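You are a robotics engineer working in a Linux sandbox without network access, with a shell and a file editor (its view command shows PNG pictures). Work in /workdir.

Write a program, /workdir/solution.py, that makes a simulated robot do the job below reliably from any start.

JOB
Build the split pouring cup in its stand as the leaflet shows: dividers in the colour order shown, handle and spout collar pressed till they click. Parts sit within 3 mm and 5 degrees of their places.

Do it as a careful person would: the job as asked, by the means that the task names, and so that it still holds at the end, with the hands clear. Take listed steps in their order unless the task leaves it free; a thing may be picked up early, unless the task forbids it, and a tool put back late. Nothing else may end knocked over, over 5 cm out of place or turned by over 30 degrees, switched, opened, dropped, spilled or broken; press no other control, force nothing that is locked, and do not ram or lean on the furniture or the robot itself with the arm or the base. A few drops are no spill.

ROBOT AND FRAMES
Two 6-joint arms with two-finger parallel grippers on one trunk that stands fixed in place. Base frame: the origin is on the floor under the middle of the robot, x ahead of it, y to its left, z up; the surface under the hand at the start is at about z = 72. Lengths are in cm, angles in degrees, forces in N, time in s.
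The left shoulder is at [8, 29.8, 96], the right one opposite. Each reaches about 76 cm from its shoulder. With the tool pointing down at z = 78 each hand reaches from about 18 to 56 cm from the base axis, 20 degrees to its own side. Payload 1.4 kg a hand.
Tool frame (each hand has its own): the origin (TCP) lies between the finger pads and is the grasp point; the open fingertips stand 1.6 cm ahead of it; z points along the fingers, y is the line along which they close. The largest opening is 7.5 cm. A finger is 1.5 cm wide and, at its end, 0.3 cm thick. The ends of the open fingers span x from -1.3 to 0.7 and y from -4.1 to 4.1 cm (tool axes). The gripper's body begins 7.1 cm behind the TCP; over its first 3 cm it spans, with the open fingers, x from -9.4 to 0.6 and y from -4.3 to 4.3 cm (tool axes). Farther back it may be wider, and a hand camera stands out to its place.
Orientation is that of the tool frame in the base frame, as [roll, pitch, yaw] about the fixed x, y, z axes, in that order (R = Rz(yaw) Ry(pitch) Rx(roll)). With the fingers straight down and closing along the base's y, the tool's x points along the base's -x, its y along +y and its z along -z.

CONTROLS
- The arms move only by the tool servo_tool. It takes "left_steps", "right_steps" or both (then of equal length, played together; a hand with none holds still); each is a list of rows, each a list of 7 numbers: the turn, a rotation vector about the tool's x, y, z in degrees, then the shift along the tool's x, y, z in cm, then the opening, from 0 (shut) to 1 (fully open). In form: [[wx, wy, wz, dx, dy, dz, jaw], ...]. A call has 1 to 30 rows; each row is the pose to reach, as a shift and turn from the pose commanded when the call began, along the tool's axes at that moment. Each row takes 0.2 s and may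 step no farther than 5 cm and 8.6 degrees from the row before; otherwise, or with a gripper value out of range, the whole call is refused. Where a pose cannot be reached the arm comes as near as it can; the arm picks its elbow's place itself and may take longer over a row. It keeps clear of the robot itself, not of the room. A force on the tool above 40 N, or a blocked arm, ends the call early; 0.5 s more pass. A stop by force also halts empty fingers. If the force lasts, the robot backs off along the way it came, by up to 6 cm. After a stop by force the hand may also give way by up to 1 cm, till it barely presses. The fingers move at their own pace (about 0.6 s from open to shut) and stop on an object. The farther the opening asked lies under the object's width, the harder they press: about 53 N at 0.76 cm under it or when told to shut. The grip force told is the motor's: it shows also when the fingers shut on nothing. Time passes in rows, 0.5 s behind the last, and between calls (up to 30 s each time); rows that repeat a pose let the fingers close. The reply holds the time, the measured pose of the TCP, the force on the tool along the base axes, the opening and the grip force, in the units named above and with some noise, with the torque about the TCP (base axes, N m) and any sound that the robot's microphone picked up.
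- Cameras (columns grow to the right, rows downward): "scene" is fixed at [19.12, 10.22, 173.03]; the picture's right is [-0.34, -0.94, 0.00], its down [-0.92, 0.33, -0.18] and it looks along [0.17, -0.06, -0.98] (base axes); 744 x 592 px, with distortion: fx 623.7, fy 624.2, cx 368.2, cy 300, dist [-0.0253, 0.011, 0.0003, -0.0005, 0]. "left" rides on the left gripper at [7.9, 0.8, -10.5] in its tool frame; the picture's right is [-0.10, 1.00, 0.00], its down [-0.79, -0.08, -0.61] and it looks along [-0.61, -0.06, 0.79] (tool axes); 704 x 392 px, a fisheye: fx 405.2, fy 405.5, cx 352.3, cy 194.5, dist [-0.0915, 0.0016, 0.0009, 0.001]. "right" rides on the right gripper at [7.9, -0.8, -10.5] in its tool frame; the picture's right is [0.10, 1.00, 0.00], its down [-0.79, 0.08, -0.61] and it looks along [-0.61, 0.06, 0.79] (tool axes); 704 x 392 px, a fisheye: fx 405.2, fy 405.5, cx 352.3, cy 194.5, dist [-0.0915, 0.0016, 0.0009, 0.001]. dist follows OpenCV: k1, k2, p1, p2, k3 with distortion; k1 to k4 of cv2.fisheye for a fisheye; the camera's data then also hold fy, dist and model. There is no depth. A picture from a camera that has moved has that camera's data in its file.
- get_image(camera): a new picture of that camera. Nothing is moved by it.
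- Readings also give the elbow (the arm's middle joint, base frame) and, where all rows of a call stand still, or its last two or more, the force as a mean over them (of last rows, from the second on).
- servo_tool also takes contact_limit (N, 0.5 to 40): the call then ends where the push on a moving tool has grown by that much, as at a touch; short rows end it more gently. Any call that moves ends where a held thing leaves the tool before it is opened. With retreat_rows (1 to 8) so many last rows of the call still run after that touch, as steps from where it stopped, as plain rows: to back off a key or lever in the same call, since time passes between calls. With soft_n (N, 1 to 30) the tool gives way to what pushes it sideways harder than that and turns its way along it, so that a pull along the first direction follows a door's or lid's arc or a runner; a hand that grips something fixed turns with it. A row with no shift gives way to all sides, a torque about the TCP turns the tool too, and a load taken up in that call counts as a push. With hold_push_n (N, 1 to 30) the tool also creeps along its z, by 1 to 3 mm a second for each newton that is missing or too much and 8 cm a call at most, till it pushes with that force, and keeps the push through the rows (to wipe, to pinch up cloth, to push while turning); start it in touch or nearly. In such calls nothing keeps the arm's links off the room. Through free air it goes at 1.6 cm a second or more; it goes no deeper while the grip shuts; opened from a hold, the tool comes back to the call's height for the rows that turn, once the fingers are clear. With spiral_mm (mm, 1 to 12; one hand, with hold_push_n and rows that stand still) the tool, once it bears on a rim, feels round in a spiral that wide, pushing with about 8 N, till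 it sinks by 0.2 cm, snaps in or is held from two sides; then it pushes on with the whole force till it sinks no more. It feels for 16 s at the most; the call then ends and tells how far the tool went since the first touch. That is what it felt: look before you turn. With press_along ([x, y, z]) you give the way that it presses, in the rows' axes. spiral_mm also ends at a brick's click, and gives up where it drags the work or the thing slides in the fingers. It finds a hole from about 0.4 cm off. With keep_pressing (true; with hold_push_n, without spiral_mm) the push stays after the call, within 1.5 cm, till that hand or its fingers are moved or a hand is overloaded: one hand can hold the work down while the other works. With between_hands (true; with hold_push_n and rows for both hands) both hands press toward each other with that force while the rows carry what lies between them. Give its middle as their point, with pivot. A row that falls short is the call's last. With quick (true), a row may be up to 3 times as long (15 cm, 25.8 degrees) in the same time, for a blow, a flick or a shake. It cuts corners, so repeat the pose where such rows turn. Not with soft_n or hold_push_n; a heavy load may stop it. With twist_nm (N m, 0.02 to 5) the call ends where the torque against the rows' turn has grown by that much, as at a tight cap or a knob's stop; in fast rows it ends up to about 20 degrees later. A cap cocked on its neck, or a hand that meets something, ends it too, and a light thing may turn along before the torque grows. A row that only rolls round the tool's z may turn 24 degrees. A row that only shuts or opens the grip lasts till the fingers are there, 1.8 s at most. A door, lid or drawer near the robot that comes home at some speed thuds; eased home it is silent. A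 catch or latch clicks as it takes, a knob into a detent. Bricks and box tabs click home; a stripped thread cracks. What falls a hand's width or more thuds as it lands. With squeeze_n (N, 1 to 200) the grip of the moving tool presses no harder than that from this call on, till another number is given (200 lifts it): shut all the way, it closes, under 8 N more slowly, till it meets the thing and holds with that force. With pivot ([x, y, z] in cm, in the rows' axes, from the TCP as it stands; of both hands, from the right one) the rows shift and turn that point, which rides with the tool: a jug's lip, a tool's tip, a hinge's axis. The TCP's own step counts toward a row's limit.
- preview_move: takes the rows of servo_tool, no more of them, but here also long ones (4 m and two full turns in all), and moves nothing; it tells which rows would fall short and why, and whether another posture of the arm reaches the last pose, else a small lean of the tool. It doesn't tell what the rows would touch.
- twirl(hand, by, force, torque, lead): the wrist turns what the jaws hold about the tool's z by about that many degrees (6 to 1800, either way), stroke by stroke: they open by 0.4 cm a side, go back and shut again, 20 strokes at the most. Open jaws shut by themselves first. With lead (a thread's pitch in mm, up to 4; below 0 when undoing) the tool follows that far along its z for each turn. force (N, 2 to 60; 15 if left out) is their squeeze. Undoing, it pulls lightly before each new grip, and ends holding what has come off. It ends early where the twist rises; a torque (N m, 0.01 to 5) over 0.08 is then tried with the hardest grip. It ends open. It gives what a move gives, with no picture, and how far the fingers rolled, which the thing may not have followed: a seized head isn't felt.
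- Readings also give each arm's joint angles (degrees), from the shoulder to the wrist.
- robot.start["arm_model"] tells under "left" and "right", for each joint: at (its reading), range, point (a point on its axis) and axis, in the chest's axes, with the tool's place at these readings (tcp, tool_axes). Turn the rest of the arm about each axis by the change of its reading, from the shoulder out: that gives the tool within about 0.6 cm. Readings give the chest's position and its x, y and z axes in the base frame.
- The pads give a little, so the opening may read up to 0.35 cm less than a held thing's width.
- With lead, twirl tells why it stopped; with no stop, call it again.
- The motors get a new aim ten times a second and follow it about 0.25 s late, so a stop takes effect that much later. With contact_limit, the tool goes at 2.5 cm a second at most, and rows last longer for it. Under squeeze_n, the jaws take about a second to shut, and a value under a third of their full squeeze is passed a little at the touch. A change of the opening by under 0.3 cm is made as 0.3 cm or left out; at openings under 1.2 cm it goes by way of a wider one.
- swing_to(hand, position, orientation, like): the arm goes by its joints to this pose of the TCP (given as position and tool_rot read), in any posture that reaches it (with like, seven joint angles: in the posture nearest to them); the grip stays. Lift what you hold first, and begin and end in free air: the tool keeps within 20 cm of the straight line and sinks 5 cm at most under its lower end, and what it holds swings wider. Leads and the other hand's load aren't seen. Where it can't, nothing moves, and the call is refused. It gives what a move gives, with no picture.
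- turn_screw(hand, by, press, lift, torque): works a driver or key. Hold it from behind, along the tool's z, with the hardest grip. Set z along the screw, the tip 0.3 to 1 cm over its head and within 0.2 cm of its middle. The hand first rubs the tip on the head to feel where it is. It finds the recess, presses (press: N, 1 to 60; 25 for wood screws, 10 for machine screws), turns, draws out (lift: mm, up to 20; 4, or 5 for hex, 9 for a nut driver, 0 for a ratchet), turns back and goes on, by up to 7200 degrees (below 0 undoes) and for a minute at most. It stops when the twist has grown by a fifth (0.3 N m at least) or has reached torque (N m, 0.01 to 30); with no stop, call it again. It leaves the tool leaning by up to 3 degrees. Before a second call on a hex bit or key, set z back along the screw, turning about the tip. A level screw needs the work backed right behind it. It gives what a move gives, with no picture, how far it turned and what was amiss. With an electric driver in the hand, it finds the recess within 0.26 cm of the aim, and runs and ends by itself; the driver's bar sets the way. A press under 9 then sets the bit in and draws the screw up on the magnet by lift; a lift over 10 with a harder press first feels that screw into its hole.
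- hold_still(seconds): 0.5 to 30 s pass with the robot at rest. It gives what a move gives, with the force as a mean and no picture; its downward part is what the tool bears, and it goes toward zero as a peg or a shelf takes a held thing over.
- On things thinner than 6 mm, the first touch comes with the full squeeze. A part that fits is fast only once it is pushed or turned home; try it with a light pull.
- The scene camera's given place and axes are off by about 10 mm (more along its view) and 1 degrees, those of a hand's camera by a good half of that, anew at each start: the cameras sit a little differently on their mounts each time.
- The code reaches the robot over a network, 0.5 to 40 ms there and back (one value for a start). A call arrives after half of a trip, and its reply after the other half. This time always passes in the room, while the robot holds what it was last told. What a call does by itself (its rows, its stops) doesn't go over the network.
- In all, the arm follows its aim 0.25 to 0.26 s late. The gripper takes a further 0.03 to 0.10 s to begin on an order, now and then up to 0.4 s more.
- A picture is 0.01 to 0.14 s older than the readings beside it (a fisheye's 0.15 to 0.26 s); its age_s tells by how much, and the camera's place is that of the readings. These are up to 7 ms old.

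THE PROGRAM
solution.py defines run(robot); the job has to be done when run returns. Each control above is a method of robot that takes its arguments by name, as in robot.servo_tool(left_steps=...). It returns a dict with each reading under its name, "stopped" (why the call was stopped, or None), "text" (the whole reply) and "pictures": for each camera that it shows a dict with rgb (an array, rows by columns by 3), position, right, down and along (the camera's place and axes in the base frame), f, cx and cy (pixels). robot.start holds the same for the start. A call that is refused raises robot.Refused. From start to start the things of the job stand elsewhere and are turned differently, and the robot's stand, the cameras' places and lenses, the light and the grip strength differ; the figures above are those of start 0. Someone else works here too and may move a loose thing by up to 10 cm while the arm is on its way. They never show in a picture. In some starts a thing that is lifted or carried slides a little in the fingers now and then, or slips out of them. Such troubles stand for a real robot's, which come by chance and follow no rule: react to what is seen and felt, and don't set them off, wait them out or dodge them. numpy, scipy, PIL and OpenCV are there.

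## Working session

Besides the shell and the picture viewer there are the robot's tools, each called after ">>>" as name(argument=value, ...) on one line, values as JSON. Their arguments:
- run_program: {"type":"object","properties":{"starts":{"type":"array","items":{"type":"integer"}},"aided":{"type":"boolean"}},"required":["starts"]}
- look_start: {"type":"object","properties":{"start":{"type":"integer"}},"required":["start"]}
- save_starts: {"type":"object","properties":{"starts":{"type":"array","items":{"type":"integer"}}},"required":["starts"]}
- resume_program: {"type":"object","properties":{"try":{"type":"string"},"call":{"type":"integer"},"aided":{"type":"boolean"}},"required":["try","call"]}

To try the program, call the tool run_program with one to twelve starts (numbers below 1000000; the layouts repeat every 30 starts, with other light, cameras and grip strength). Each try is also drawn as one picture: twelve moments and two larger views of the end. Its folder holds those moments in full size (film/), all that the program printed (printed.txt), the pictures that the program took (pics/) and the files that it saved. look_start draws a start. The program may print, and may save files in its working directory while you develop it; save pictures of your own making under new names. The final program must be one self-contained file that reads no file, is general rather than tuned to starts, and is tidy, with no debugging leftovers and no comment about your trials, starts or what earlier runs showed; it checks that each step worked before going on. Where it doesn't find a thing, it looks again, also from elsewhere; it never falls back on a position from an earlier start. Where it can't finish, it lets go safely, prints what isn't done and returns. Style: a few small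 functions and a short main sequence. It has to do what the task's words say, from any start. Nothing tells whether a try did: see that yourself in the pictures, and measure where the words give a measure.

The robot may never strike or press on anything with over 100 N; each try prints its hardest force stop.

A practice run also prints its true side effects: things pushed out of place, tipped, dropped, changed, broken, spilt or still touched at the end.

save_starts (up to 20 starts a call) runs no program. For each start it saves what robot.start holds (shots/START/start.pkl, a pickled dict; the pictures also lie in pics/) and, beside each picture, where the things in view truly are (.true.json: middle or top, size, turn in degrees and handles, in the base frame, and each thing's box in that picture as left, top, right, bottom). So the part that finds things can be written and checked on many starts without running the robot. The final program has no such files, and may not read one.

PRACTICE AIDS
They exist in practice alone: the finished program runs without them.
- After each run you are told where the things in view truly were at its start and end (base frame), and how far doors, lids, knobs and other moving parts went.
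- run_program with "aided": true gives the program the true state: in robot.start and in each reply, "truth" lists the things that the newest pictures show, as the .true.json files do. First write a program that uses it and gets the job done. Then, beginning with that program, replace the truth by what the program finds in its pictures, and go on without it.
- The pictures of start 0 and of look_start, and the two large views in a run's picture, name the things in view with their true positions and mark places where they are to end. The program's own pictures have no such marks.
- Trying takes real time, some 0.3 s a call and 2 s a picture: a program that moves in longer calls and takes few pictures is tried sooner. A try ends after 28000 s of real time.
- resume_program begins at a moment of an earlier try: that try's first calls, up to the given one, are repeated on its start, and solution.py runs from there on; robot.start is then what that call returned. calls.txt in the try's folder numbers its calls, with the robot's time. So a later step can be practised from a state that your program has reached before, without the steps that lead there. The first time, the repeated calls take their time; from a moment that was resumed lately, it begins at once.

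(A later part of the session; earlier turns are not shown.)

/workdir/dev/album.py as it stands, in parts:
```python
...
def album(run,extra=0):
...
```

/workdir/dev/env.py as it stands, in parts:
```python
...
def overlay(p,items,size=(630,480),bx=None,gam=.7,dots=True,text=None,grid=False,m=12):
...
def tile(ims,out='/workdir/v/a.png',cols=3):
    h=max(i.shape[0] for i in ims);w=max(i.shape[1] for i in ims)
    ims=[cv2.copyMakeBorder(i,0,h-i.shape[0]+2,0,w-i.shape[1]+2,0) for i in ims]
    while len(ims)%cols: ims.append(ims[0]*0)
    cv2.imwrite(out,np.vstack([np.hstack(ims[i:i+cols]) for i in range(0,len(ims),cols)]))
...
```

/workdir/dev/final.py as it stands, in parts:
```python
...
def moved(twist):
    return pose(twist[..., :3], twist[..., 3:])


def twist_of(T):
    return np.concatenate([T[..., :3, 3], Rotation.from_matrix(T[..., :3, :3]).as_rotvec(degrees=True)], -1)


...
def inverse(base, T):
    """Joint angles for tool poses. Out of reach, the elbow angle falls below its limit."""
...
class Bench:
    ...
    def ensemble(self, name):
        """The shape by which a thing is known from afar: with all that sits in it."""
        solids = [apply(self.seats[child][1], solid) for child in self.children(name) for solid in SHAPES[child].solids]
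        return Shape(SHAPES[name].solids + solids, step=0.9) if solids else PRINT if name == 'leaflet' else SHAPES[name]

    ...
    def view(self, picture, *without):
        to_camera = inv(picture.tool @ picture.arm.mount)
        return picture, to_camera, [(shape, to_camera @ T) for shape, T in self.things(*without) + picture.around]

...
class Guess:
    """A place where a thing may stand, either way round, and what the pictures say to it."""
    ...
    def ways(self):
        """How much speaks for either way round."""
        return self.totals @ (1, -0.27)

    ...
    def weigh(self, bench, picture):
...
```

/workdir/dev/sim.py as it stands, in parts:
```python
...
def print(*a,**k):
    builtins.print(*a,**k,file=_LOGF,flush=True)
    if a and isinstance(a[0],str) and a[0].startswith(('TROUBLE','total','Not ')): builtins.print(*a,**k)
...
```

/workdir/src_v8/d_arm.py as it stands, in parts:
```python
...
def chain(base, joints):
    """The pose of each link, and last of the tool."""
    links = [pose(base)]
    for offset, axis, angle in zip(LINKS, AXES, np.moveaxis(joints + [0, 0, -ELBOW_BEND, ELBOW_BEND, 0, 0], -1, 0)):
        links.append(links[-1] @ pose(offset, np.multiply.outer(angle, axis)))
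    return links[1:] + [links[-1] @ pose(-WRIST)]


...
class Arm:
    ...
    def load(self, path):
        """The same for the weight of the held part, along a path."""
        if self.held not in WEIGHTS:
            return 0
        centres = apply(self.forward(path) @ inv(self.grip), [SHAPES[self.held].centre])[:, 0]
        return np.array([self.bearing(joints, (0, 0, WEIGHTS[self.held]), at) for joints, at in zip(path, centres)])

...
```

View /workdir/runs/059_start188/film.png

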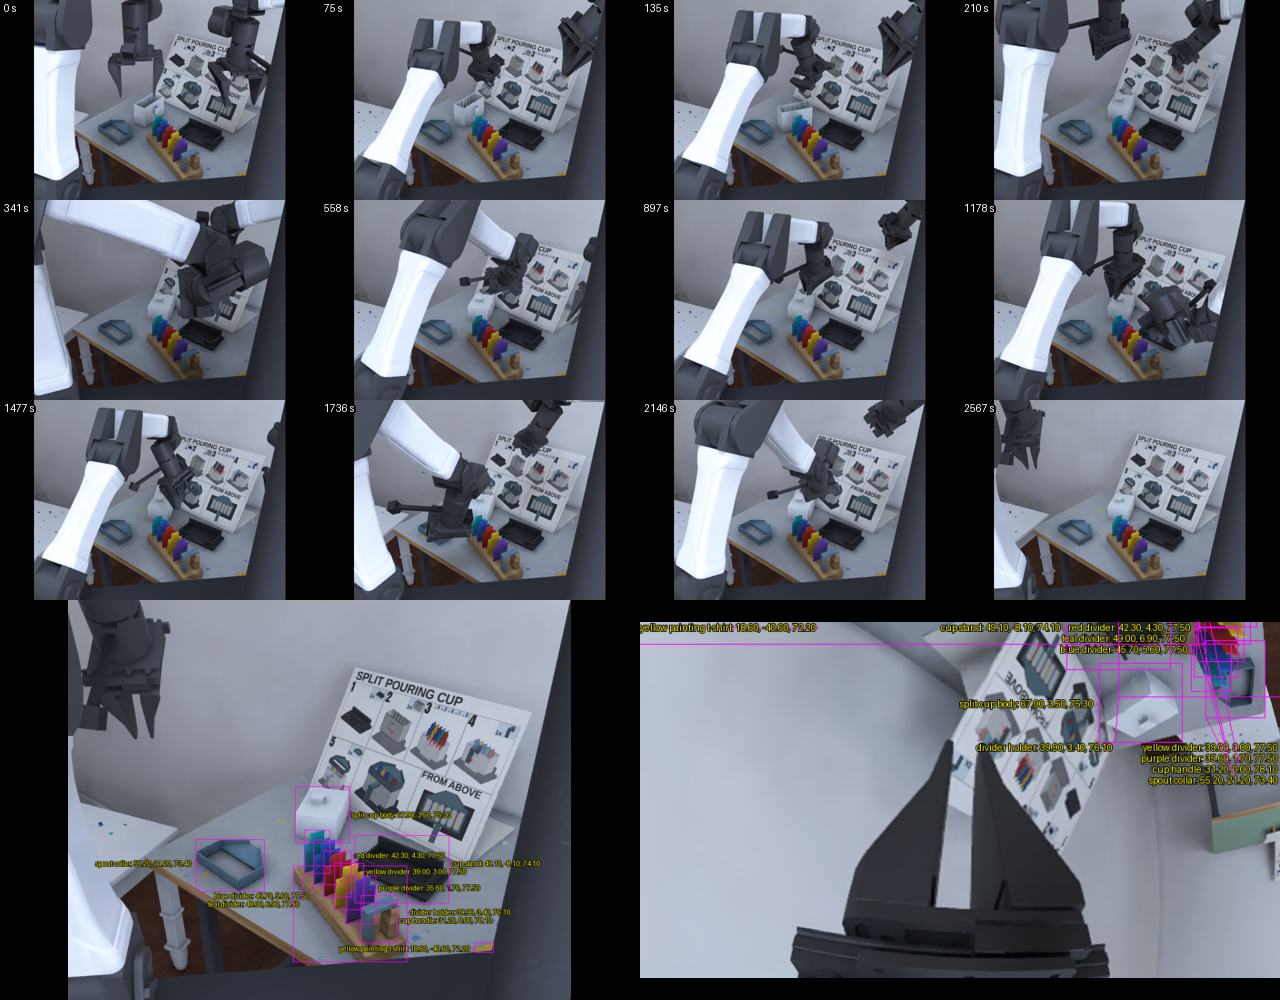

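```bash
cd /workdir; cat > dev/t_small.py <<'E'
exec(open('/workdir/dev/env.py').read())
for pat in sys.argv[1:]:
    rows=[]
    for f in sorted(glob.glob('/workdir/runs/%s*/moves.pkl'%pat)):
        for m in pickle.load(open(f,'rb')):
            if not m['free']: continue
            base=np.zeros(3); F=lambda q: chain(base,q)[-1][:3,3]
            want=norm(F(m['goal'])-F(m['before'])); err=norm(F(m['goal'])-F(m['after']))
            rows.append((m['goal'][2],want,err,m['goal'][1],m['side']=='left'))
    r=np.array(rows); print(pat,len(r))
    for lo,hi in ((20,35),(35,40),(40,45),(45,55),(55,70),(70,100),(100,160)):
        s='  elbow %d-%d '%(lo,hi)
        for a,b in ((0,.3),(.3,.7),(.7,2),(2,5),(5,99)):
            k=(r[:,0]>=lo)&(r[:,0]<hi)&(r[:,1]>=a)&(r[:,1]<b)
            s+=' | %4d %.2f %.2f'%(k.sum(),np.median(r[k,2]) if k.any() else 0,np.percentile(r[k,2],90) if k.any() else 0)
        print(s)
E
OMP_NUM_THREADS=1 python dev/t_small.py 046 047 053 059; diff src_v7/d_arm.py src/d_arm.py
```

```text
046 0
64c64
<         self.offsets, self.sag = np.zeros(6), np.zeros(6)
---
>         self.offsets = np.zeros(6)
142c142
<         """Goes through joint angles. In free air it learns how far the joints sag."""
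---
>         """Goes through joint angles. What it misses in free air corrects its account of what has been commanded."""
145c145
<         commands = np.vstack([self.command, path - self.offsets + self.sag + way * FRICTION + self.load(path) + extra])
---
>         commands = np.vstack([self.command, path - self.offsets + way * FRICTION + self.load(path) + extra])
147,151c147,151
<         if free:
<             if stopped or norm(twist_of(inv(self.tool) @ self.forward(path[-1])) / np.repeat((2.2, 6), 3)) > 1:
<                 self.send([self.reading + self.sag])
<                 raise Trouble(f'the {self.side} arm was held up')
<             self.sag = (self.sag + 0.32 * (path[-1] - self.joints).clip(-1, 1) * abs(way)).clip(-2, 2)
---
>         if free and not stopped:
>             self.command = self.command - 0.32 * (path[-1] - self.joints).clip(-1, 1) * abs(way)
>         if free and (stopped or norm(twist_of(inv(self.tool) @ self.forward(path[-1])) / np.repeat((2.2, 6), 3)) > 1):
>             self.send([self.reading])
>             raise Trouble(f'the {self.side} arm was held up')
163c163,164
<         self.follow(self.joints + self.shares(self.joints, joints, 3.0)[:, None] * (joints - self.joints))
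---
>         pace = 3.0 if min(joints[2], self.joints[2]) > 35 else 1.5  # a straight arm takes its own friction for a push
>         self.follow(self.joints + self.shares(self.joints, joints, pace)[:, None] * (joints - self.joints))
183,185c184,186
<         """Like settle, where the tool may touch something: it insists only a little."""
<         extra = np.zeros(6)
<         for _ in range(4):
---
>         """Like settle, where the tool may touch something: it insists a little on joints that keep falling short."""
>         extra, short = np.zeros(6), np.zeros(6)
>         for attempt in range(6):
187c188
<             if norm(apply(self.tool, point) - apply(T, point)) < 0.15:
---
>             if norm(apply(self.tool, point) - apply(T, point)) < 0.15 + 0.04 * attempt:
189c190,191
<             extra = (extra + 0.6 * (self.solve(T) - self.joints)).clip(-0.7, 0.7)
---
>             before, short = short, self.solve(T) - self.joints
>             extra = (extra + 0.6 * np.median([before, short, np.zeros(6)], axis=0)).clip(-0.7, 0.7)Traceback (most recent call last):
  File "/workdir/dev/t_small.py", line 14, in <module>
    k=(r[:,0]>=lo)&(r[:,0]<hi)&(r[:,1]>=a)&(r[:,1]<b)
       ~^^^^^
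IndexError: too many indices for array: array is 1-dimensional, but 2 were indexed
```

```bash
cd /workdir; ls runs/*/moves.pkl | tr '\n' ' '; OMP_NUM_THREADS=1 python dev/t_small.py 047 053 059; cat dev/x_ramp.py; sed -n 1,12p runs/059_start191/calls.txt | cut -c1-300
```

```text
runs/047_start136/moves.pkl runs/047_start137/moves.pkl runs/047_start138/moves.pkl runs/047_start139/moves.pkl runs/047_start140/moves.pkl runs/047_start141/moves.pkl runs/047_start143/moves.pkl runs/047_start144/moves.pkl runs/047_start147/moves.pkl runs/047_start149/moves.pkl runs/051_start137/moves.pkl runs/052_start137/moves.pkl runs/053_start138/moves.pkl runs/053_start141/moves.pkl runs/053_start143/moves.pkl runs/053_start147/moves.pkl runs/053_start159/moves.pkl runs/053_start160/moves.pkl runs/053_start161/moves.pkl runs/053_start172/moves.pkl runs/053_start173/moves.pkl runs/053_start178/moves.pkl runs/059_start186/moves.pkl runs/059_start188/moves.pkl runs/059_start189/moves.pkl runs/059_start190/moves.pkl runs/059_start191/moves.pkl runs/059_start192/moves.pkl runs/059_start197/moves.pkl runs/059_start202/moves.pkl runs/059_start203/moves.pkl runs/059_start208/moves.pkl 047 2100
  elbow 20-35  |    0 0.00 0.00 |    1 0.37 0.37 |    0 0.00 0.00 |    0 0.00 0.00 |    3 0.72 13.84
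  elbow 35-40  |    0 0.00 0.00 |    0 0.00 0.00 |    0 0.00 0.00 |    0 0.00 0.00 |    8 0.35 5.22
  elbow 40-45  |   16 0.23 0.45 |    6 0.28 0.47 |    4 0.25 0.40 |    2 1.25 2.05 |   24 0.34 1.00
  elbow 45-55  |  213 0.17 0.33 |   98 0.21 0.45 |   25 0.29 0.70 |   45 0.30 0.64 |   66 0.28 0.90
  elbow 55-70  |  258 0.17 0.36 |  127 0.22 0.46 |   54 0.26 0.64 |   56 0.35 1.01 |   97 0.29 0.77
  elbow 70-100  |   53 0.16 0.33 |   45 0.23 0.48 |   31 0.27 0.54 |   48 0.27 0.66 |  290 0.24 0.56
  elbow 100-160  |   50 0.13 0.28 |   50 0.17 0.37 |   38 0.21 0.48 |   85 0.19 0.37 |  307 0.22 0.51
053 1796
  elbow 20-35  |    0 0.00 0.00 |    0 0.00 0.00 |    0 0.00 0.00 |    0 0.00 0.00 |    7 0.26 2.13
  elbow 35-40  |    0 0.00 0.00 |    0 0.00 0.00 |    0 0.00 0.00 |    1 0.25 0.25 |   14 0.16 0.56
  elbow 40-45  |    7 0.31 0.54 |   19 0.35 0.70 |    8 0.42 0.76 |    4 0.40 0.60 |   22 0.19 0.48
  elbow 45-55  |  227 0.15 0.30 |   85 0.21 0.47 |   29 0.16 0.70 |   44 0.20 0.66 |   66 0.23 0.55
  elbow 55-70  |  160 0.14 0.28 |   68 0.20 0.39 |   32 0.23 0.51 |   42 0.19 0.35 |  101 0.23 0.47
  elbow 70-100  |   42 0.16 0.25 |   12 0.24 0.38 |   18 0.17 0.52 |   49 0.16 0.35 |  279 0.25 0.41
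  elbow 100-160  |   55 0.11 0.22 |   36 0.16 0.26 |   33 0.16 0.23 |   69 0.17 0.31 |  267 0.25 0.44
059 1625
  elbow 20-35  |    0 0.00 0.00 |    5 0.98 1.59 |    3 0.50 1.36 |    0 0.00 0.00 |    3 0.30 0.53
  elbow 35-40  |    3 0.87 0.88 |    1 0.24 0.24 |    6 0.27 1.17 |    1 0.99 0.99 |    6 0.17 0.30
  elbow 40-45  |    0 0.00 0.00 |    0 0.00 0.00 |    3 0.56 0.73 |    4 0.25 0.29 |   27 0.19 0.37
  elbow 45-55  |  175 0.15 0.31 |   65 0.26 0.42 |   21 0.17 0.34 |   36 0.19 0.57 |   70 0.22 0.61
  elbow 55-70  |  162 0.15 0.26 |   41 0.24 0.41 |   29 0.15 0.24 |   43 0.19 0.43 |  103 0.19 0.50
  elbow 70-100  |   33 0.16 0.25 |   12 0.14 0.30 |   18 0.15 0.28 |   40 0.14 0.29 |  314 0.21 0.39
  elbow 100-160  |   29 0.11 0.16 |   27 0.15 0.28 |   21 0.16 0.25 |   37 0.18 0.37 |  287 0.22 0.40
exec(open('/workdir/dev/sim.py').read())
P=builtins.print
def run(robot):
    robot=Spy(robot); arm=Arm(robot,"left"); o=Arm(robot,'right'); o.swing(REST); arm.swing(REST); arm.set_jaw(1.)
    def mv(q,pace=3.,show=1):
        q=np.array(q,float)
        try: arm.follow(arm.joints+arm.shares(arm.joints,q,pace)[:,None]*(q-arm.joints)); s=''
        except Trouble: s='STOP '
        return s+str((arm.joints-q)[1:4].round(1))
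    for e,pace in ((34,3),(32,3),(30,3),(30,1.5),(27,1.5),(27,.8),(24,.8),(22,.8)):
        out=[]
        for k in range(2):
            mv([10,20,80,30,0,0]); out.append(mv([-21.5,57,42,11.4,8,-3.4])); out.append(mv([-32.46,65,e,45.26,43.9,58.54],pace))
        P(e,pace,*out)
1 4.2 s servo_tool
2 5.8 s servo_tool
3 9.1 s servo_tool
4 10.6 s servo_tool
5 16.1 s servo_tool
6 16.1 s get_image
7 20.4 s servo_tool
8 20.4 s get_image
9 23.2 s servo_tool
10 23.2 s get_image
11 28.5 s servo_tool
12 28.5 s get_image
```

```bash
cd /workdir; cat > dev/t_true.py <<'E'
exec(open('/workdir/dev/env.py').read())
np.set_printoptions(precision=2,suppress=True,linewidth=220,sign=' ',floatmode='fixed')
M=pickle.load(open('/workdir/runs/%s/moves.pkl'%sys.argv[1],'rb')); a,b=int(sys.argv[2]),int(sys.argv[3]); side=sys.argv[4]
base=np.zeros(3); F=lambda q: chain(base,q)[-1]; T=None
for m in M:
    if m['side'][0]!=side: continue
    if T is None: T=F(m['cmd0'])
    move=m['goal']-m['before']; way=move/(abs(move)+CREEP)
    sent=m['cmd']+(0.32*(m['goal']-m['after']).clip(-1,1)*abs(way) if m['free'] else 0)
    q0=inverse(base,T); T=T@inv(F(m['cmd0']))@F(sent); q=inverse(base,T)
    if a<=m['call']+1<=b: print(m['call']+1,m['n'],'true',q[1:4],'true-belief',(q-sent),'dtrue',(q-q0)[1:4],'went',(m['after']-m['before'])[1:4],'true-after',(q-m['after'])[1:4])
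E
OMP_NUM_THREADS=1 python dev/t_true.py 059_start191 200 315 l | cut -c1-220
```

```text
200 1 true [ 57.79  48.22   9.81] true-belief [ 0.00  0.04 -0.44  0.19 -0.10  0.01] dtrue [-1.02  0.53 -0.29] went [-0.12  0.23 -0.23] true-after [-0.32  0.33 -0.18]
201 1 true [ 58.58  48.22   9.94] true-belief [ 0.00  0.05 -0.36  0.17 -0.10  0.00] dtrue [ 0.79 -0.00  0.12] went [ 0.21  0.40  0.02] true-after [ 0.26 -0.07 -0.08]
202 1 true [ 57.58  47.67   9.91] true-belief [ 0.00  0.03 -0.38  0.16 -0.10  0.00] dtrue [-0.99 -0.55 -0.02] went [-0.22 -1.17  0.26] true-after [-0.51  0.55 -0.37]
203 1 true [ 58.61  48.43   9.74] true-belief [ 0.00  0.04 -0.29  0.14 -0.09  0.00] dtrue [ 1.03  0.77 -0.17] went [ 0.12  1.43 -0.53] true-after [ 0.39 -0.12 -0.01]
204 1 true [ 57.79  47.45  10.16] true-belief [ 0.00  0.03 -0.39  0.16 -0.08  0.00] dtrue [-0.82 -0.99  0.41] went [-0.10 -1.27  0.75] true-after [-0.33  0.17 -0.35]
205 1 true [ 58.51  48.51   9.65] true-belief [ 0.00  0.03 -0.20  0.12 -0.07  0.00] dtrue [ 0.72  1.07 -0.51] went [ 0.22  1.49 -0.88] true-after [ 0.17 -0.25  0.02]
206 1 true [ 57.55  47.42  10.25] true-belief [ 0.00  0.02 -0.35  0.16 -0.06  0.00] dtrue [-0.96 -1.10  0.60] went [-0.39 -1.72  0.78] true-after [-0.39  0.37 -0.16]
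207 1 true [ 58.87  48.63   9.66] true-belief [-0.00  0.06 -0.11  0.10 -0.05  0.00] dtrue [ 1.32  1.21 -0.58] went [ 0.61  1.27 -0.35] true-after [ 0.32  0.31 -0.39]
208 2 true [ 57.56  43.55  15.02] true-belief [ 0.00 -0.02 -0.16  0.08 -0.04  0.00] dtrue [-1.31 -5.08  5.35] went [-1.31 -3.59  4.19] true-after [ 0.32 -1.18  0.77]
212 1 true [ 60.42  37.84  18.63] true-belief [ 0.00 -0.01 -0.19  0.10 -0.04  0.00] dtrue [ 2.86 -5.70  3.62] went [ 1.49 -4.06  2.43] true-after [ 1.69 -2.82  1.96]
213 3 true [ 60.24  45.58  11.28] true-belief [-0.02  0.17 -0.32  0.29 -0.00  0.05] dtrue [-0.18  7.73 -7.35] went [ 1.77  5.45 -5.53] true-after [-0.26 -0.53  0.14]
214 2 true [ 58.39  44.19  12.30] true-belief [-0.01 -0.08 -0.63  0.45 -0.03  0.03] dtrue [-1.85 -1.39  1.03] went [-1.25 -1.51  1.26] true-after [-0.85 -0.42 -0.10]
221 1 true [ 56.09  50.17   8.86] true-belief [-0.02 -0.11 -0.38  0.30 -0.03  0.04] dtrue [-2.31  5.99 -3.45] went [-1.94  4.85 -2.54] true-after [-1.22  0.72 -1.01]
222 1 true [ 56.16  50.16   8.84] true-belief [-0.02 -0.19 -0.22  0.09  0.02  0.03] dtrue [ 0.07 -0.01 -0.02] went [-0.51  1.62 -1.24] true-after [-0.63 -0.91  0.21]
223 1 true [ 57.60  48.97   9.62] true-belief [-0.02 -0.12 -0.46  0.19  0.01  0.03] dtrue [ 1.44 -1.19  0.78] went [-0.12 -0.58  0.29] true-after [ 0.92 -1.52  0.70]
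224 1 true [ 57.74  48.90   9.52] true-belief [-0.02 -0.03 -0.61  0.22  0.00  0.02] dtrue [ 0.14 -0.07 -0.10] went [ 0.04 -0.03 -0.01] true-after [ 1.03 -1.56  0.61]
225 1 true [ 57.81  48.79   9.55] true-belief [-0.02  0.06 -0.73  0.24 -0.01  0.00] dtrue [ 0.07 -0.11  0.03] went [-0.05  0.13 -0.08] true-after [ 1.14 -1.80  0.72]
226 1 true [ 57.93  48.61   9.62] true-belief [-0.02  0.16 -0.88  0.27 -0.01 -0.02] dtrue [ 0.12 -0.18  0.08] went [ 0.39 -0.82 -0.08] true-after [ 0.87 -1.16  0.88]
227 1 true [ 56.95  49.43   9.69] true-belief [-0.02  0.14 -0.81  0.30 -0.02 -0.03] dtrue [-0.98  0.81  0.06] went [ 0.10 -0.10  0.40] true-after [-0.21 -0.25  0.54]
229 1 true [ 56.20  50.72   8.14] true-belief [-0.02  0.12 -0.74  0.28 -0.03 -0.04] dtrue [-0.75  1.29 -1.55] went [-0.06  1.02 -0.56] true-after [-0.91  0.02 -0.44]
230 1 true [ 56.15  50.58   8.23] true-belief [-0.02  0.04 -0.68  0.22 -0.03 -0.05] dtrue [-0.06 -0.14  0.10] went [-0.04  0.06  0.08] true-after [-0.93 -0.17 -0.42]
231 1 true [ 56.10  50.57   8.15] true-belief [-0.02 -0.03 -0.65  0.17 -0.03 -0.07] dtrue [-0.05 -0.01 -0.08] went [-0.08  0.00 -0.13] true-after [-0.90 -0.19 -0.38]
232 1 true [ 56.10  50.59   8.17] true-belief [-0.02 -0.08 -0.62  0.13 -0.04 -0.08] dtrue [ 0.01  0.02  0.02] went [ 0.01 -0.07  0.06] true-after [-0.91 -0.09 -0.41]
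233 1 true [ 56.04  50.68   8.11] true-belief [-0.02 -0.12 -0.58  0.10 -0.05 -0.09] dtrue [-0.06  0.09 -0.06] went [ 0.02 -0.06  0.05] true-after [-0.99  0.06 -0.53]
234 1 true [ 55.98  50.77   8.04] true-belief [-0.02 -0.18 -0.53  0.05 -0.04 -0.09] dtrue [-0.07  0.09 -0.07] went [ 0.07 -0.08 -0.09] true-after [-1.13  0.22 -0.51]
235 1 true [ 56.47  52.14   6.41] true-belief [-0.02 -0.24 -0.47  0.02 -0.04 -0.10] dtrue [ 0.49  1.38 -1.63] went [ 0.01  1.71 -1.84] true-after [-0.64 -0.11 -0.31]
236 1 true [ 56.45  51.32   7.04] true-belief [-0.02 -0.24 -0.47  0.02 -0.04 -0.10] dtrue [-0.02 -0.83  0.64] went [-0.11 -0.97  0.59] true-after [-0.55  0.03 -0.26]
237 1 true [ 57.22  52.07   6.62] true-belief [-0.02 -0.23 -0.49  0.03 -0.04 -0.10] dtrue [ 0.78  0.75 -0.42] went [ 0.14  0.52 -0.37] true-after [ 0.09  0.26 -0.31]
238 1 true [ 57.86  53.29   4.91] true-belief [-0.01 -0.23 -0.50  0.04 -0.04 -0.10] dtrue [ 0.63  1.22 -1.72] went [ 0.43  0.99 -1.30] true-after [ 0.29  0.49 -0.72]
239 2 true [ 58.72  55.15   2.24] true-belief [-0.01 -0.22 -0.52  0.05 -0.04 -0.10] dtrue [ 0.87  1.86 -2.67] went [ 0.38  1.99 -2.58] true-after [ 0.78  0.36 -0.81]
240 1 true [ 58.60  54.95   2.55] true-belief [-0.01 -0.22 -0.52  0.05 -0.04 -0.10] dtrue [-0.12 -0.20  0.31] went [ 0.12 -0.10  0.09] true-after [ 0.54  0.27 -0.59]
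241 1 true [ 58.51  55.19   2.32] true-belief [-0.01 -0.22 -0.51  0.05 -0.04 -0.10] dtrue [-0.09  0.23 -0.23] went [ 0.02  0.24 -0.27] true-after [ 0.43  0.26 -0.55]
242 2 true [59.71 56.64 -0.21] true-belief [-0.01 -0.21 -0.54  0.06 -0.04 -0.10] dtrue [ 1.20  1.46 -2.53] went [ 0.56  1.86 -2.53] true-after [ 1.06 -0.14 -0.55]
243 1 true [ 59.65  55.84   0.25] true-belief [-0.01 -0.21 -0.54  0.06 -0.04 -0.10] dtrue [-0.06 -0.81  0.46] went [ 0.09 -0.27  0.30] true-after [ 0.91 -0.68 -0.38]
244 1 true [ 59.84  56.30   0.03] true-belief [-0.01 -0.21 -0.54  0.06 -0.04 -0.10] dtrue [ 0.20  0.46 -0.23] went [ 0.24 -0.16 -0.09] true-after [ 0.87 -0.06 -0.52]
245 1 true [59.75 56.50 -0.10] true-belief [-0.01 -0.21 -0.54  0.06 -0.04 -0.10] dtrue [-0.10  0.20 -0.12] went [ 0.08  0.45 -0.32] true-after [ 0.69 -0.30 -0.32]
246 2 true [60.82 57.82 -2.52] true-belief [-0.01 -0.21 -0.56  0.07 -0.05 -0.10] dtrue [ 1.07  1.32 -2.42] went [ 0.86  0.87 -1.95] true-after [ 0.90  0.14 -0.79]
247 1 true [60.70 57.59 -2.24] true-belief [-0.01 -0.21 -0.56  0.07 -0.05 -0.10] dtrue [-0.12 -0.23  0.27] went [ 0.05 -0.09  0.15] true-after [ 0.73  0.01 -0.67]
248 1 true [60.81 57.76 -2.50] true-belief [-0.01 -0.21 -0.56  0.07 -0.05 -0.10] dtrue [ 0.11  0.17 -0.26] went [-0.01  0.14 -0.25] true-after [ 0.85  0.04 -0.68]
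249 1 true [60.96 57.73 -2.54] true-belief [-0.01 -0.20 -0.56  0.08 -0.05 -0.10] dtrue [ 0.15 -0.03 -0.04] went [ 0.04  0.27 -0.30] true-after [ 0.95 -0.27 -0.41]
250 2 true [62.09 58.73 -4.70] true-belief [-0.01 -0.20 -0.58  0.09 -0.05 -0.10] dtrue [ 1.13  1.00 -2.16] went [ 0.90  0.86 -1.85] true-after [ 1.18 -0.12 -0.72]
251 1 true [62.03 58.16 -4.41] true-belief [-0.01 -0.20 -0.58  0.09 -0.05 -0.10] dtrue [-0.06 -0.57  0.29] went [ 0.39 -0.05 -0.14] true-after [ 0.74 -0.64 -0.29]
252 2 true [63.48 59.38 -6.77] true-belief [-0.01 -0.19 -0.60  0.10 -0.05 -0.10] dtrue [ 1.45  1.22 -2.36] went [ 1.20  0.61 -1.82] true-after [ 0.99 -0.03 -0.83]
253 1 true [63.37 59.11 -6.53] true-belief [-0.01 -0.19 -0.60  0.10 -0.05 -0.10] dtrue [-0.11 -0.28  0.24] went [ 0.06  0.06 -0.11] true-after [ 0.82 -0.37 -0.48]
254 1 true [63.52 59.03 -6.66] true-belief [-0.01 -0.19 -0.61  0.11 -0.05 -0.11] dtrue [ 0.14 -0.07 -0.13] went [ 0.02  0.01 -0.02] true-after [ 0.94 -0.45 -0.59]
255 1 true [63.66 59.03 -6.82] true-belief [-0.01 -0.19 -0.61  0.11 -0.05 -0.10] dtrue [ 0.15  0.00 -0.16] went [ 0.11 -0.19  0.07] true-after [ 0.98 -0.26 -0.82]
256 1 true [62.49 58.70 -5.90] true-belief [-0.01 -0.19 -0.59  0.09 -0.05 -0.10] dtrue [-1.17 -0.33  0.92] went [-0.17  0.10  0.06] true-after [-0.02 -0.69  0.04]
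258 4 true [ 51.05  74.66 -11.15] true-belief [-0.01 -0.26 -0.40 -0.03 -0.06 -0.09] dtrue [-11.44  15.95  -5.24] went [-10.32  14.94  -4.89] true-after [-1.18  0.40 -0.38]
261 9 true [ 28.84  89.61  13.29] true-belief [-0.00 -0.34 -0.14 -0.15  0.00 -0.16] dtrue [-22.21  14.95  24.44] went [-22.59  15.31  23.13] true-after [-0.79  0.04  0.93]
262 11 true [  22.45  109.03   15.71] true-belief [ 0.11 -0.19 -0.23 -0.04 -0.05 -0.33] dtrue [-6.39 19.43  2.42] went [-6.46 19.33  3.17] true-after [-0.72  0.13  0.18]
265 18 true [ 17.98 130.66 -29.10] true-belief [ 0.20 -0.05 -0.12 -0.53 -0.19 -0.39] dtrue [ -4.46  21.63 -44.81] went [ -4.64  21.67 -44.21] true-after [-0.52  0.03 -0.38]
266 1 true [ 20.40 128.66 -27.62] true-belief [ 0.21  0.06 -0.28 -0.27 -0.18 -0.35] dtrue [ 2.42 -2.00  1.47] went [ 1.61 -1.55  0.50] true-after [ 0.29 -0.42  0.60]
268 1 true [ 20.05 128.54 -27.56] true-belief [ 0.17 -0.11 -0.16 -0.20 -0.15 -0.34] dtrue [-0.35 -0.12  0.06] went [-0.05  0.02  0.04] true-after [-0.02 -0.55  0.62]
269 3 true [ 23.11 126.61 -28.75] true-belief [ 0.12 -0.12 -0.19 -0.09 -0.09 -0.32] dtrue [ 3.06 -1.94 -1.19] went [ 2.28 -1.51 -0.54] true-after [ 0.77 -0.98 -0.02]
270 3 true [ 25.35 124.93 -29.44] true-belief [ 0.12 -0.12 -0.20 -0.08 -0.09 -0.32] dtrue [ 2.23 -1.68 -0.69] went [ 2.25 -1.92 -0.33] true-after [ 0.75 -0.74 -0.38]
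271 3 true [ 27.55 123.19 -30.05] true-belief [ 0.12 -0.12 -0.21 -0.07 -0.09 -0.31] dtrue [ 2.21 -1.74 -0.61] went [ 2.30 -2.06 -0.28] true-after [ 0.66 -0.42 -0.71]
272 3 true [ 29.74 121.38 -30.52] true-belief [ 0.11 -0.13 -0.22 -0.05 -0.09 -0.31] dtrue [ 2.18 -1.81 -0.47] went [ 2.11 -1.50 -0.68] true-after [ 0.73 -0.73 -0.50]
274 5 true [ 20.99 118.67 -19.83] true-belief [ 0.08 -0.12 -0.20 -0.08 -0.06 -0.29] dtrue [-8.75 -2.71 10.69] went [-7.17 -2.92 10.02] true-after [-0.86 -0.43  0.14]
278 6 true [ 34.35  82.96   3.71] true-belief [ 0.02 -0.09 -0.31  0.02 -0.01 -0.24] dtrue [ 13.36 -35.72  23.54] went [ 11.56 -35.09  22.88] true-after [ 0.94 -1.05  0.80]
279 17 true [ 62.75  29.66  29.04] true-belief [ 0.01  0.66 -1.88  0.92 -0.02 -0.08] dtrue [ 28.40 -53.29  25.33] went [ 28.04 -52.64  25.12] true-after [ 1.30 -1.71  1.01]
280 3 true [ 59.25  40.65  19.83] true-belief [ 0.06  0.29 -1.03  0.44 -0.13 -0.16] dtrue [-3.50 10.99 -9.20] went [-0.98  8.62 -7.31] true-after [-1.22  0.65 -0.89]
286 1 true [ 62.94  36.03  20.53] true-belief [ 0.07  0.16 -0.88  0.31 -0.14 -0.16] dtrue [ 3.69 -4.62  0.69] went [ 2.62 -5.63  0.57] true-after [-0.15  1.67 -0.76]
287 1 true [ 60.96  37.53  20.23] true-belief [ 0.08 -0.17 -0.53  0.19 -0.15 -0.14] dtrue [-1.98  1.49 -0.29] went [-0.37  2.08 -0.28] true-after [-1.76  1.08 -0.77]
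288 1 true [ 60.74  37.77  20.19] true-belief [ 0.07 -0.40 -0.23  0.07 -0.15 -0.13] dtrue [-0.22  0.24 -0.05] went [-1.02  1.48 -0.27] true-after [-0.96 -0.16 -0.55]
289 1 true [ 62.32  36.67  20.27] true-belief [ 0.08 -0.31 -0.40  0.05 -0.16 -0.12] dtrue [ 1.57 -1.10  0.08] went [-0.43 -0.30 -0.86] true-after [ 1.05 -0.95  0.39]
290 1 true [ 62.60  36.81  20.89] true-belief [ 0.08 -0.14 -0.43  0.12 -0.13 -0.12] dtrue [ 0.28  0.14  0.62] went [ 0.45 -0.11  0.77] true-after [ 0.87 -0.71  0.25]
291 1 true [ 62.53  36.96  20.35] true-belief [ 0.08 -0.08 -0.43  0.08 -0.11 -0.11] dtrue [-0.07  0.15 -0.54] went [ 0.20 -0.35 -0.16] true-after [ 0.60 -0.21 -0.13]
292 1 true [ 62.07  37.44  20.47] true-belief [ 0.08 -0.08 -0.40  0.07 -0.09 -0.11] dtrue [-0.47  0.48  0.12] went [ 0.51  0.81 -0.29] true-after [-0.37 -0.54  0.27]
293 1 true [ 61.06  36.59  20.70] true-belief [ 0.07 -0.13 -0.46  0.06 -0.06 -0.10] dtrue [-1.01 -0.85  0.24] went [-0.85 -2.09  0.89] true-after [-0.53  0.70 -0.38]
294 2 true [ 64.49  26.38  28.25] true-belief [ 0.07  0.03 -0.37  0.06 -0.05 -0.09] dtrue [  3.43 -10.21   7.55] went [ 1.76 -7.23  5.98] true-after [ 1.14 -2.28  1.20]
298 1 true [ 64.29  26.51  29.48] true-belief [ 0.07  0.03 -0.36  0.06 -0.05 -0.09] dtrue [-0.20  0.13  1.23] went [ 0.85  0.33  1.18] true-after [ 0.09 -2.47  1.25]
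299 1 true [ 60.20  38.28  20.06] true-belief [ 0.07 -0.25 -0.37  0.09 -0.05 -0.10] dtrue [-4.09 11.77 -9.43] went [-2.37  7.67 -6.82] true-after [-1.63  1.63 -1.35]
306 1 true [ 63.52  34.02  21.69] true-belief [ 0.07 -0.39 -0.10 -0.13 -0.05 -0.11] dtrue [ 3.32 -4.26  1.64] went [ 0.14 -0.89 -1.21] true-after [ 1.56 -1.74  1.50]
307 1 true [ 63.83  33.76  22.08] true-belief [ 0.06 -0.08 -0.41 -0.03 -0.06 -0.11] dtrue [ 0.31 -0.26  0.38] went [ 1.50 -2.55  2.07] true-after [ 0.36  0.54 -0.19]
308 1 true [ 62.14  35.14  21.08] true-belief [ 0.06 -0.22 -0.08 -0.21 -0.06 -0.11] dtrue [-1.69  1.38 -1.00] went [-0.09  1.53 -0.42] true-after [-1.23  0.39 -0.77]
309 1 true [ 62.09  34.46  21.20] true-belief [ 0.06 -0.31 -0.08 -0.25 -0.05 -0.11] dtrue [-0.05 -0.68  0.12] went [-1.35 -0.17 -0.52] true-after [ 0.07 -0.12 -0.14]
310 2 true [ 63.91  34.71  21.69] true-belief [ 0.05 -0.00 -0.18 -0.17 -0.04 -0.12] dtrue [ 1.82  0.24  0.49] went [ 1.21  0.52 -0.01] true-after [ 0.67 -0.40  0.37]
311 1 true [ 62.43  34.14  21.69] true-belief [ 0.05 -0.08 -0.14 -0.18 -0.05 -0.11] dtrue [-1.48 -0.56 -0.00] went [-0.59 -1.04  0.61] true-after [-0.22  0.07 -0.24]
312 1 true [ 63.89  35.05  21.24] true-belief [ 0.04  0.05 -0.09 -0.17 -0.04 -0.12] dtrue [ 1.47  0.91 -0.46] went [ 0.85  2.57 -1.49] true-after [ 0.40 -1.58  0.80]
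313 2 true [ 65.47  28.78  26.69] true-belief [ 0.04 -0.04 -0.36 -0.04 -0.04 -0.12] dtrue [ 1.57 -6.27  5.45] went [ 0.73 -6.37  5.33] true-after [ 1.24 -1.49  0.92]
```

```bash
cd /workdir; grep -l "left the tool" runs/*/*.txt runs/*/*/*.txt 2>/dev/null | head -20; grep -B3 -A2 -h "left the tool" runs/*/log.txt runs/*/printed.txt | cut -c1-170 | head -60; awk '$1>=58 && $1<=64' runs/059_start188/trace.txt | cut -c1-170; cat dev/t_surv.py dev/album.py
```

```text
runs/029_start70/log.txt
runs/053_start160/log.txt
runs/053_start160/trace.txt
runs/059_start188/log.txt
runs/059_start188/trace.txt
   f083 <352> l handle 108 0.57 [ 0.02  0.25 -0.01  0.86  0.12 -0.03]
   f084 <358> l handle 96 0.51 [-0.02  0.11  0.3   3.28 -0.68 -0.09]
== checkpoint handle_picked call 358 821 s
   <360> stopped in row 8 (left hand): the held thing left the tool; the commanded pose is now the measured one
TROUBLE the left arm was held up
total 825 s, 361 calls
--
   f001 <23> l body 211 0.77 [ 0.02 -0.3   0.03 -0.05 -0.21  0.37]
   f002 <37> l body 194 0.77 [-0.05 -0.19 -0.07  0.08  0.18  0.02]
   f003 <40> l body 218 0.86 [ 0.01  0.   -0.    0.16  0.02  0.02]
   <41> stopped in row 3 (left hand): the held thing left the tool; the commanded pose is now the measured one
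TROUBLE the body has slipped out
== checkpoint trouble call 41 580 s
--
   f005 <52> l body 185 0.56 [-0.36  0.37  0.13  0.55  0.12  0.33]
   f006 <60> l body 232 0.71 [-0.01  0.1  -0.32  1.87  0.07 -0.06]
== checkpoint body_picked call 60 606 s
   <62> stopped in row 13 (left hand): the held thing left the tool; the commanded pose is now the measured one
TROUBLE the body has slipped out
== checkpoint trouble call 62 613 s
58 l 3 t 165.8 [56.77 12.47 80.33] [-176.4   33.3 -160.1] w 0.23 jaw 0.00 g 56.4 F [-3.6, 0.1, 0.1] 
59 l 10 t 168.3 [56.78 12.37 84.82] [-176.4   33.2 -160.2] w 0.23 jaw 0.00 g 56.3 F [0.1, -0.1, -2.9] 
61 l 12 t 172.0 [65.49  8.24 96.62] [-155.8   49.2 -153.3] w 0.23 jaw 0.00 g 55.8 F [-4.5, 1.5, -3.0] 
62 l 21 t 175.2 [54.59 -2.71 89.06] [-176.9   36.   147.4] w 0.0 jaw 0.00 g 43.0 F [-2.5, 2.1, 0.3] stopped in row 13 (left hand): the held thing left the tool; the comma
63 l 3 t 176.9 [54.64 -2.65 89.09] [-176.9   36.   147.5] w 1.69 jaw 1.70 g 0.1 F [0.4, -0.9, -0.2] 
64 l 9 t 179.2 [52.77 -1.13 92.07] [-177.    35.8  147.6] w 1.69 jaw 1.70 g 0.0 F [2.1, -1.6, 0.1] 
exec(open('/workdir/dev/album.py').read())
import builtins
OUT=[]
def print(*a,**k): OUT.append(' '.join(map(str,a)))
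_f=find
def find(b,n,album,*a):
    k=len(OUT); _f(b,n,album,*a); e=twist_of(inv(W[n])@b.place(n)) if n in W else np.zeros(6)
    RES.append('%s %d %s%s'%(n[:4],len(OUT)-k,OUT[-1].split(' ',3)[3].split('] ')[1],' WRONG %s'%e if norm(e[:2])>3 or abs(e[5])>6 else ''))
sel=RUNS[int(sys.argv[1])::2] if sys.argv[1] in '01' else sys.argv[1:]
for run in sel:
    b,P,X,W=album(run,4); RES=[]; OUT.clear(); Q=P[:6]+X
    for a,p in zip(b.arms,P[6:]): a.picture=p; a.swing=a.set_jaw=lambda *a:0
    def nxt(*a,**k):
        if not Q: raise Trouble('out of pictures')
        return Q.pop(0)
    b.peer=b.glance=nxt
    try: r=survey(b)
    except Trouble as t: r=t
    builtins.print(run,*RES,'extra',len(X)-len(Q),'ok' if r==list(ORDER) else r,sep=' | ',flush=True)
    if r!=list(ORDER) or len(sel)<4: builtins.print(*OUT,sep='\n')
exec(open('/workdir/dev/env.py').read())
import re
def cam(d): return frame(d['position'],Rotation.from_matrix(np.array([d['right'],d['down'],d['along']]).T).as_matrix())
_s=load(0); NOM={h:inv(frame(_s[h+'_position'],Rotation.from_euler('xyz',_s[h+'_tool_rot'],degrees=True).as_matrix()))@cam(_s['pictures'][h]) for h in('left','right')}
def album(run,extra=0):
    D='/workdir/runs/'+run; b=Bench.__new__(Bench); b.arms=[]; b.seats={};b.tracks={};b.history=[];b.furniture=list(FURNITURE);b.unseen=[];b.refound=None;b.random=np.random.default_rng(0)
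    for side in ('left','right'):
        a=Arm.__new__(Arm); a.side=side; a.base=np.array([6,30 if side=='left' else -30,96]); a.offsets=np.zeros(6); a.held=None; a.width=1.; a.reading=REST*1.; b.arms.append(a)
    P=[]
    for k,f in enumerate([f for f in sorted(glob.glob(D+'/pics/*.png')) if 'scene' not in f][:8+extra]):
        d=json.load(open(f[:-3]+'json')); d['rgb']=cv2.imread(f)[...,::-1]; a=b.arms['right' in f.split('/')[-1]]
        a.reading=inverse(a.base,cam(d)@inv(NOM[a.side])); p=Picture(d,a); p.tag=f.split('/')[-1][:-4]
        if k<2: a.mount=a.find_mount(Picture(d,a))
        p.blockers=[(fingers(7.5 if k<2 else 1.),inv(a.mount)),(PALM,inv(a.mount))]; p.around=b.other(a).bulk() if k>1 else []; P.append(p)
        if k==1:
            for a in b.arms: a.reading=REST*1.
    s=int(run.split('start')[1])%30; t=true(s); W={n:truthT(t[k])@pose(o) for n,(k,o) in OFF.items() if k in t}
    for l in open(D+'/log.txt'):
        m=re.match(r'found (\w+) \[(.*)\]',l)
        if m and m.group(1) not in W and run!='053_start172': W[m.group(1)]=moved(np.array(m.group(2).split(),float))
    if run=='053_start172' and 'leaflet' not in W: W['leaflet']=pose((66.8,-13.2,72),(0,0,-130))
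    return b,P[2:8]+P[:2],P[8:],W
RUNS=[d.split('/')[-1] for d in sorted(glob.glob('/workdir/runs/04[67]_*')+glob.glob('/workdir/runs/053_*'))]
```

```bash
cd /workdir; cat > dev/t_g2.py <<'E'
exec(open('/workdir/dev/album.py').read())
run,name=sys.argv[1:3]; b,P,X,W=album(run,0)
print(twist_of(W[name]) if name in W else None)
ims=[]
for T in [moved(np.array(eval(a),float)) for a in sys.argv[3:]]:
    g=Guess(name,b.ensemble(name),T)
    for p in P: g.weigh(b,p)
    print(twist_of(T),g.totals,g.evidence,[(p.tag,[(int(f.support),f.count) for f in v]) for p,v in g.sightings.items() if v])
    for p,v in list(g.sightings.items())[:6]:
        if v and len(ims)<9: f=v[g.ways.argmax()]; ims.append(overlay(p,[(g.shape,b.view(p)[1]@f.T)],size=(500,300),text='%s %d %.2f'%(p.tag,f.support,f.score),m=25))
tile(ims)
E
OMP_NUM_THREADS=1 python dev/t_g2.py 059_start202 leaflet "(68.19,-14.83,72,0,0,50.08)" "(64.2,-12.8,72,0,0,-133)"
```

```text
[ 68.19 -14.83  72.17   0.     0.    50.08]
[ 68.19 -14.83  72.     0.     0.    50.08] [[ 919.78 1436.  ]
 [ 609.85 1101.  ]] 273.5841449296093 [('010_left', [(48, 88), (20, 38)]), ('013_right', [(203, 236), (224, 376)]), ('018_right', [(213, 243), (44, 85)]), ('023_left', [(109, 349), (142, 267)]), ('026_right', [(281, 344), (67, 158)]), ('000_left', [(62, 176), (111, 177)])]
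[  64.2  -12.8   72.    -0.    -0.  -133. ] [[ 619.93 1046.  ]
 [ 700.53 1477.  ]] 149.2349781419937 [('013_right', [(218, 371), (204, 240)]), ('018_right', [(50, 78), (178, 302)]), ('023_left', [(159, 267), (120, 351)]), ('026_right', [(80, 158), (103, 369)]), ('000_left', [(105, 163), (76, 183)]), ('000_right', [(5, 9), (17, 32)])]
```

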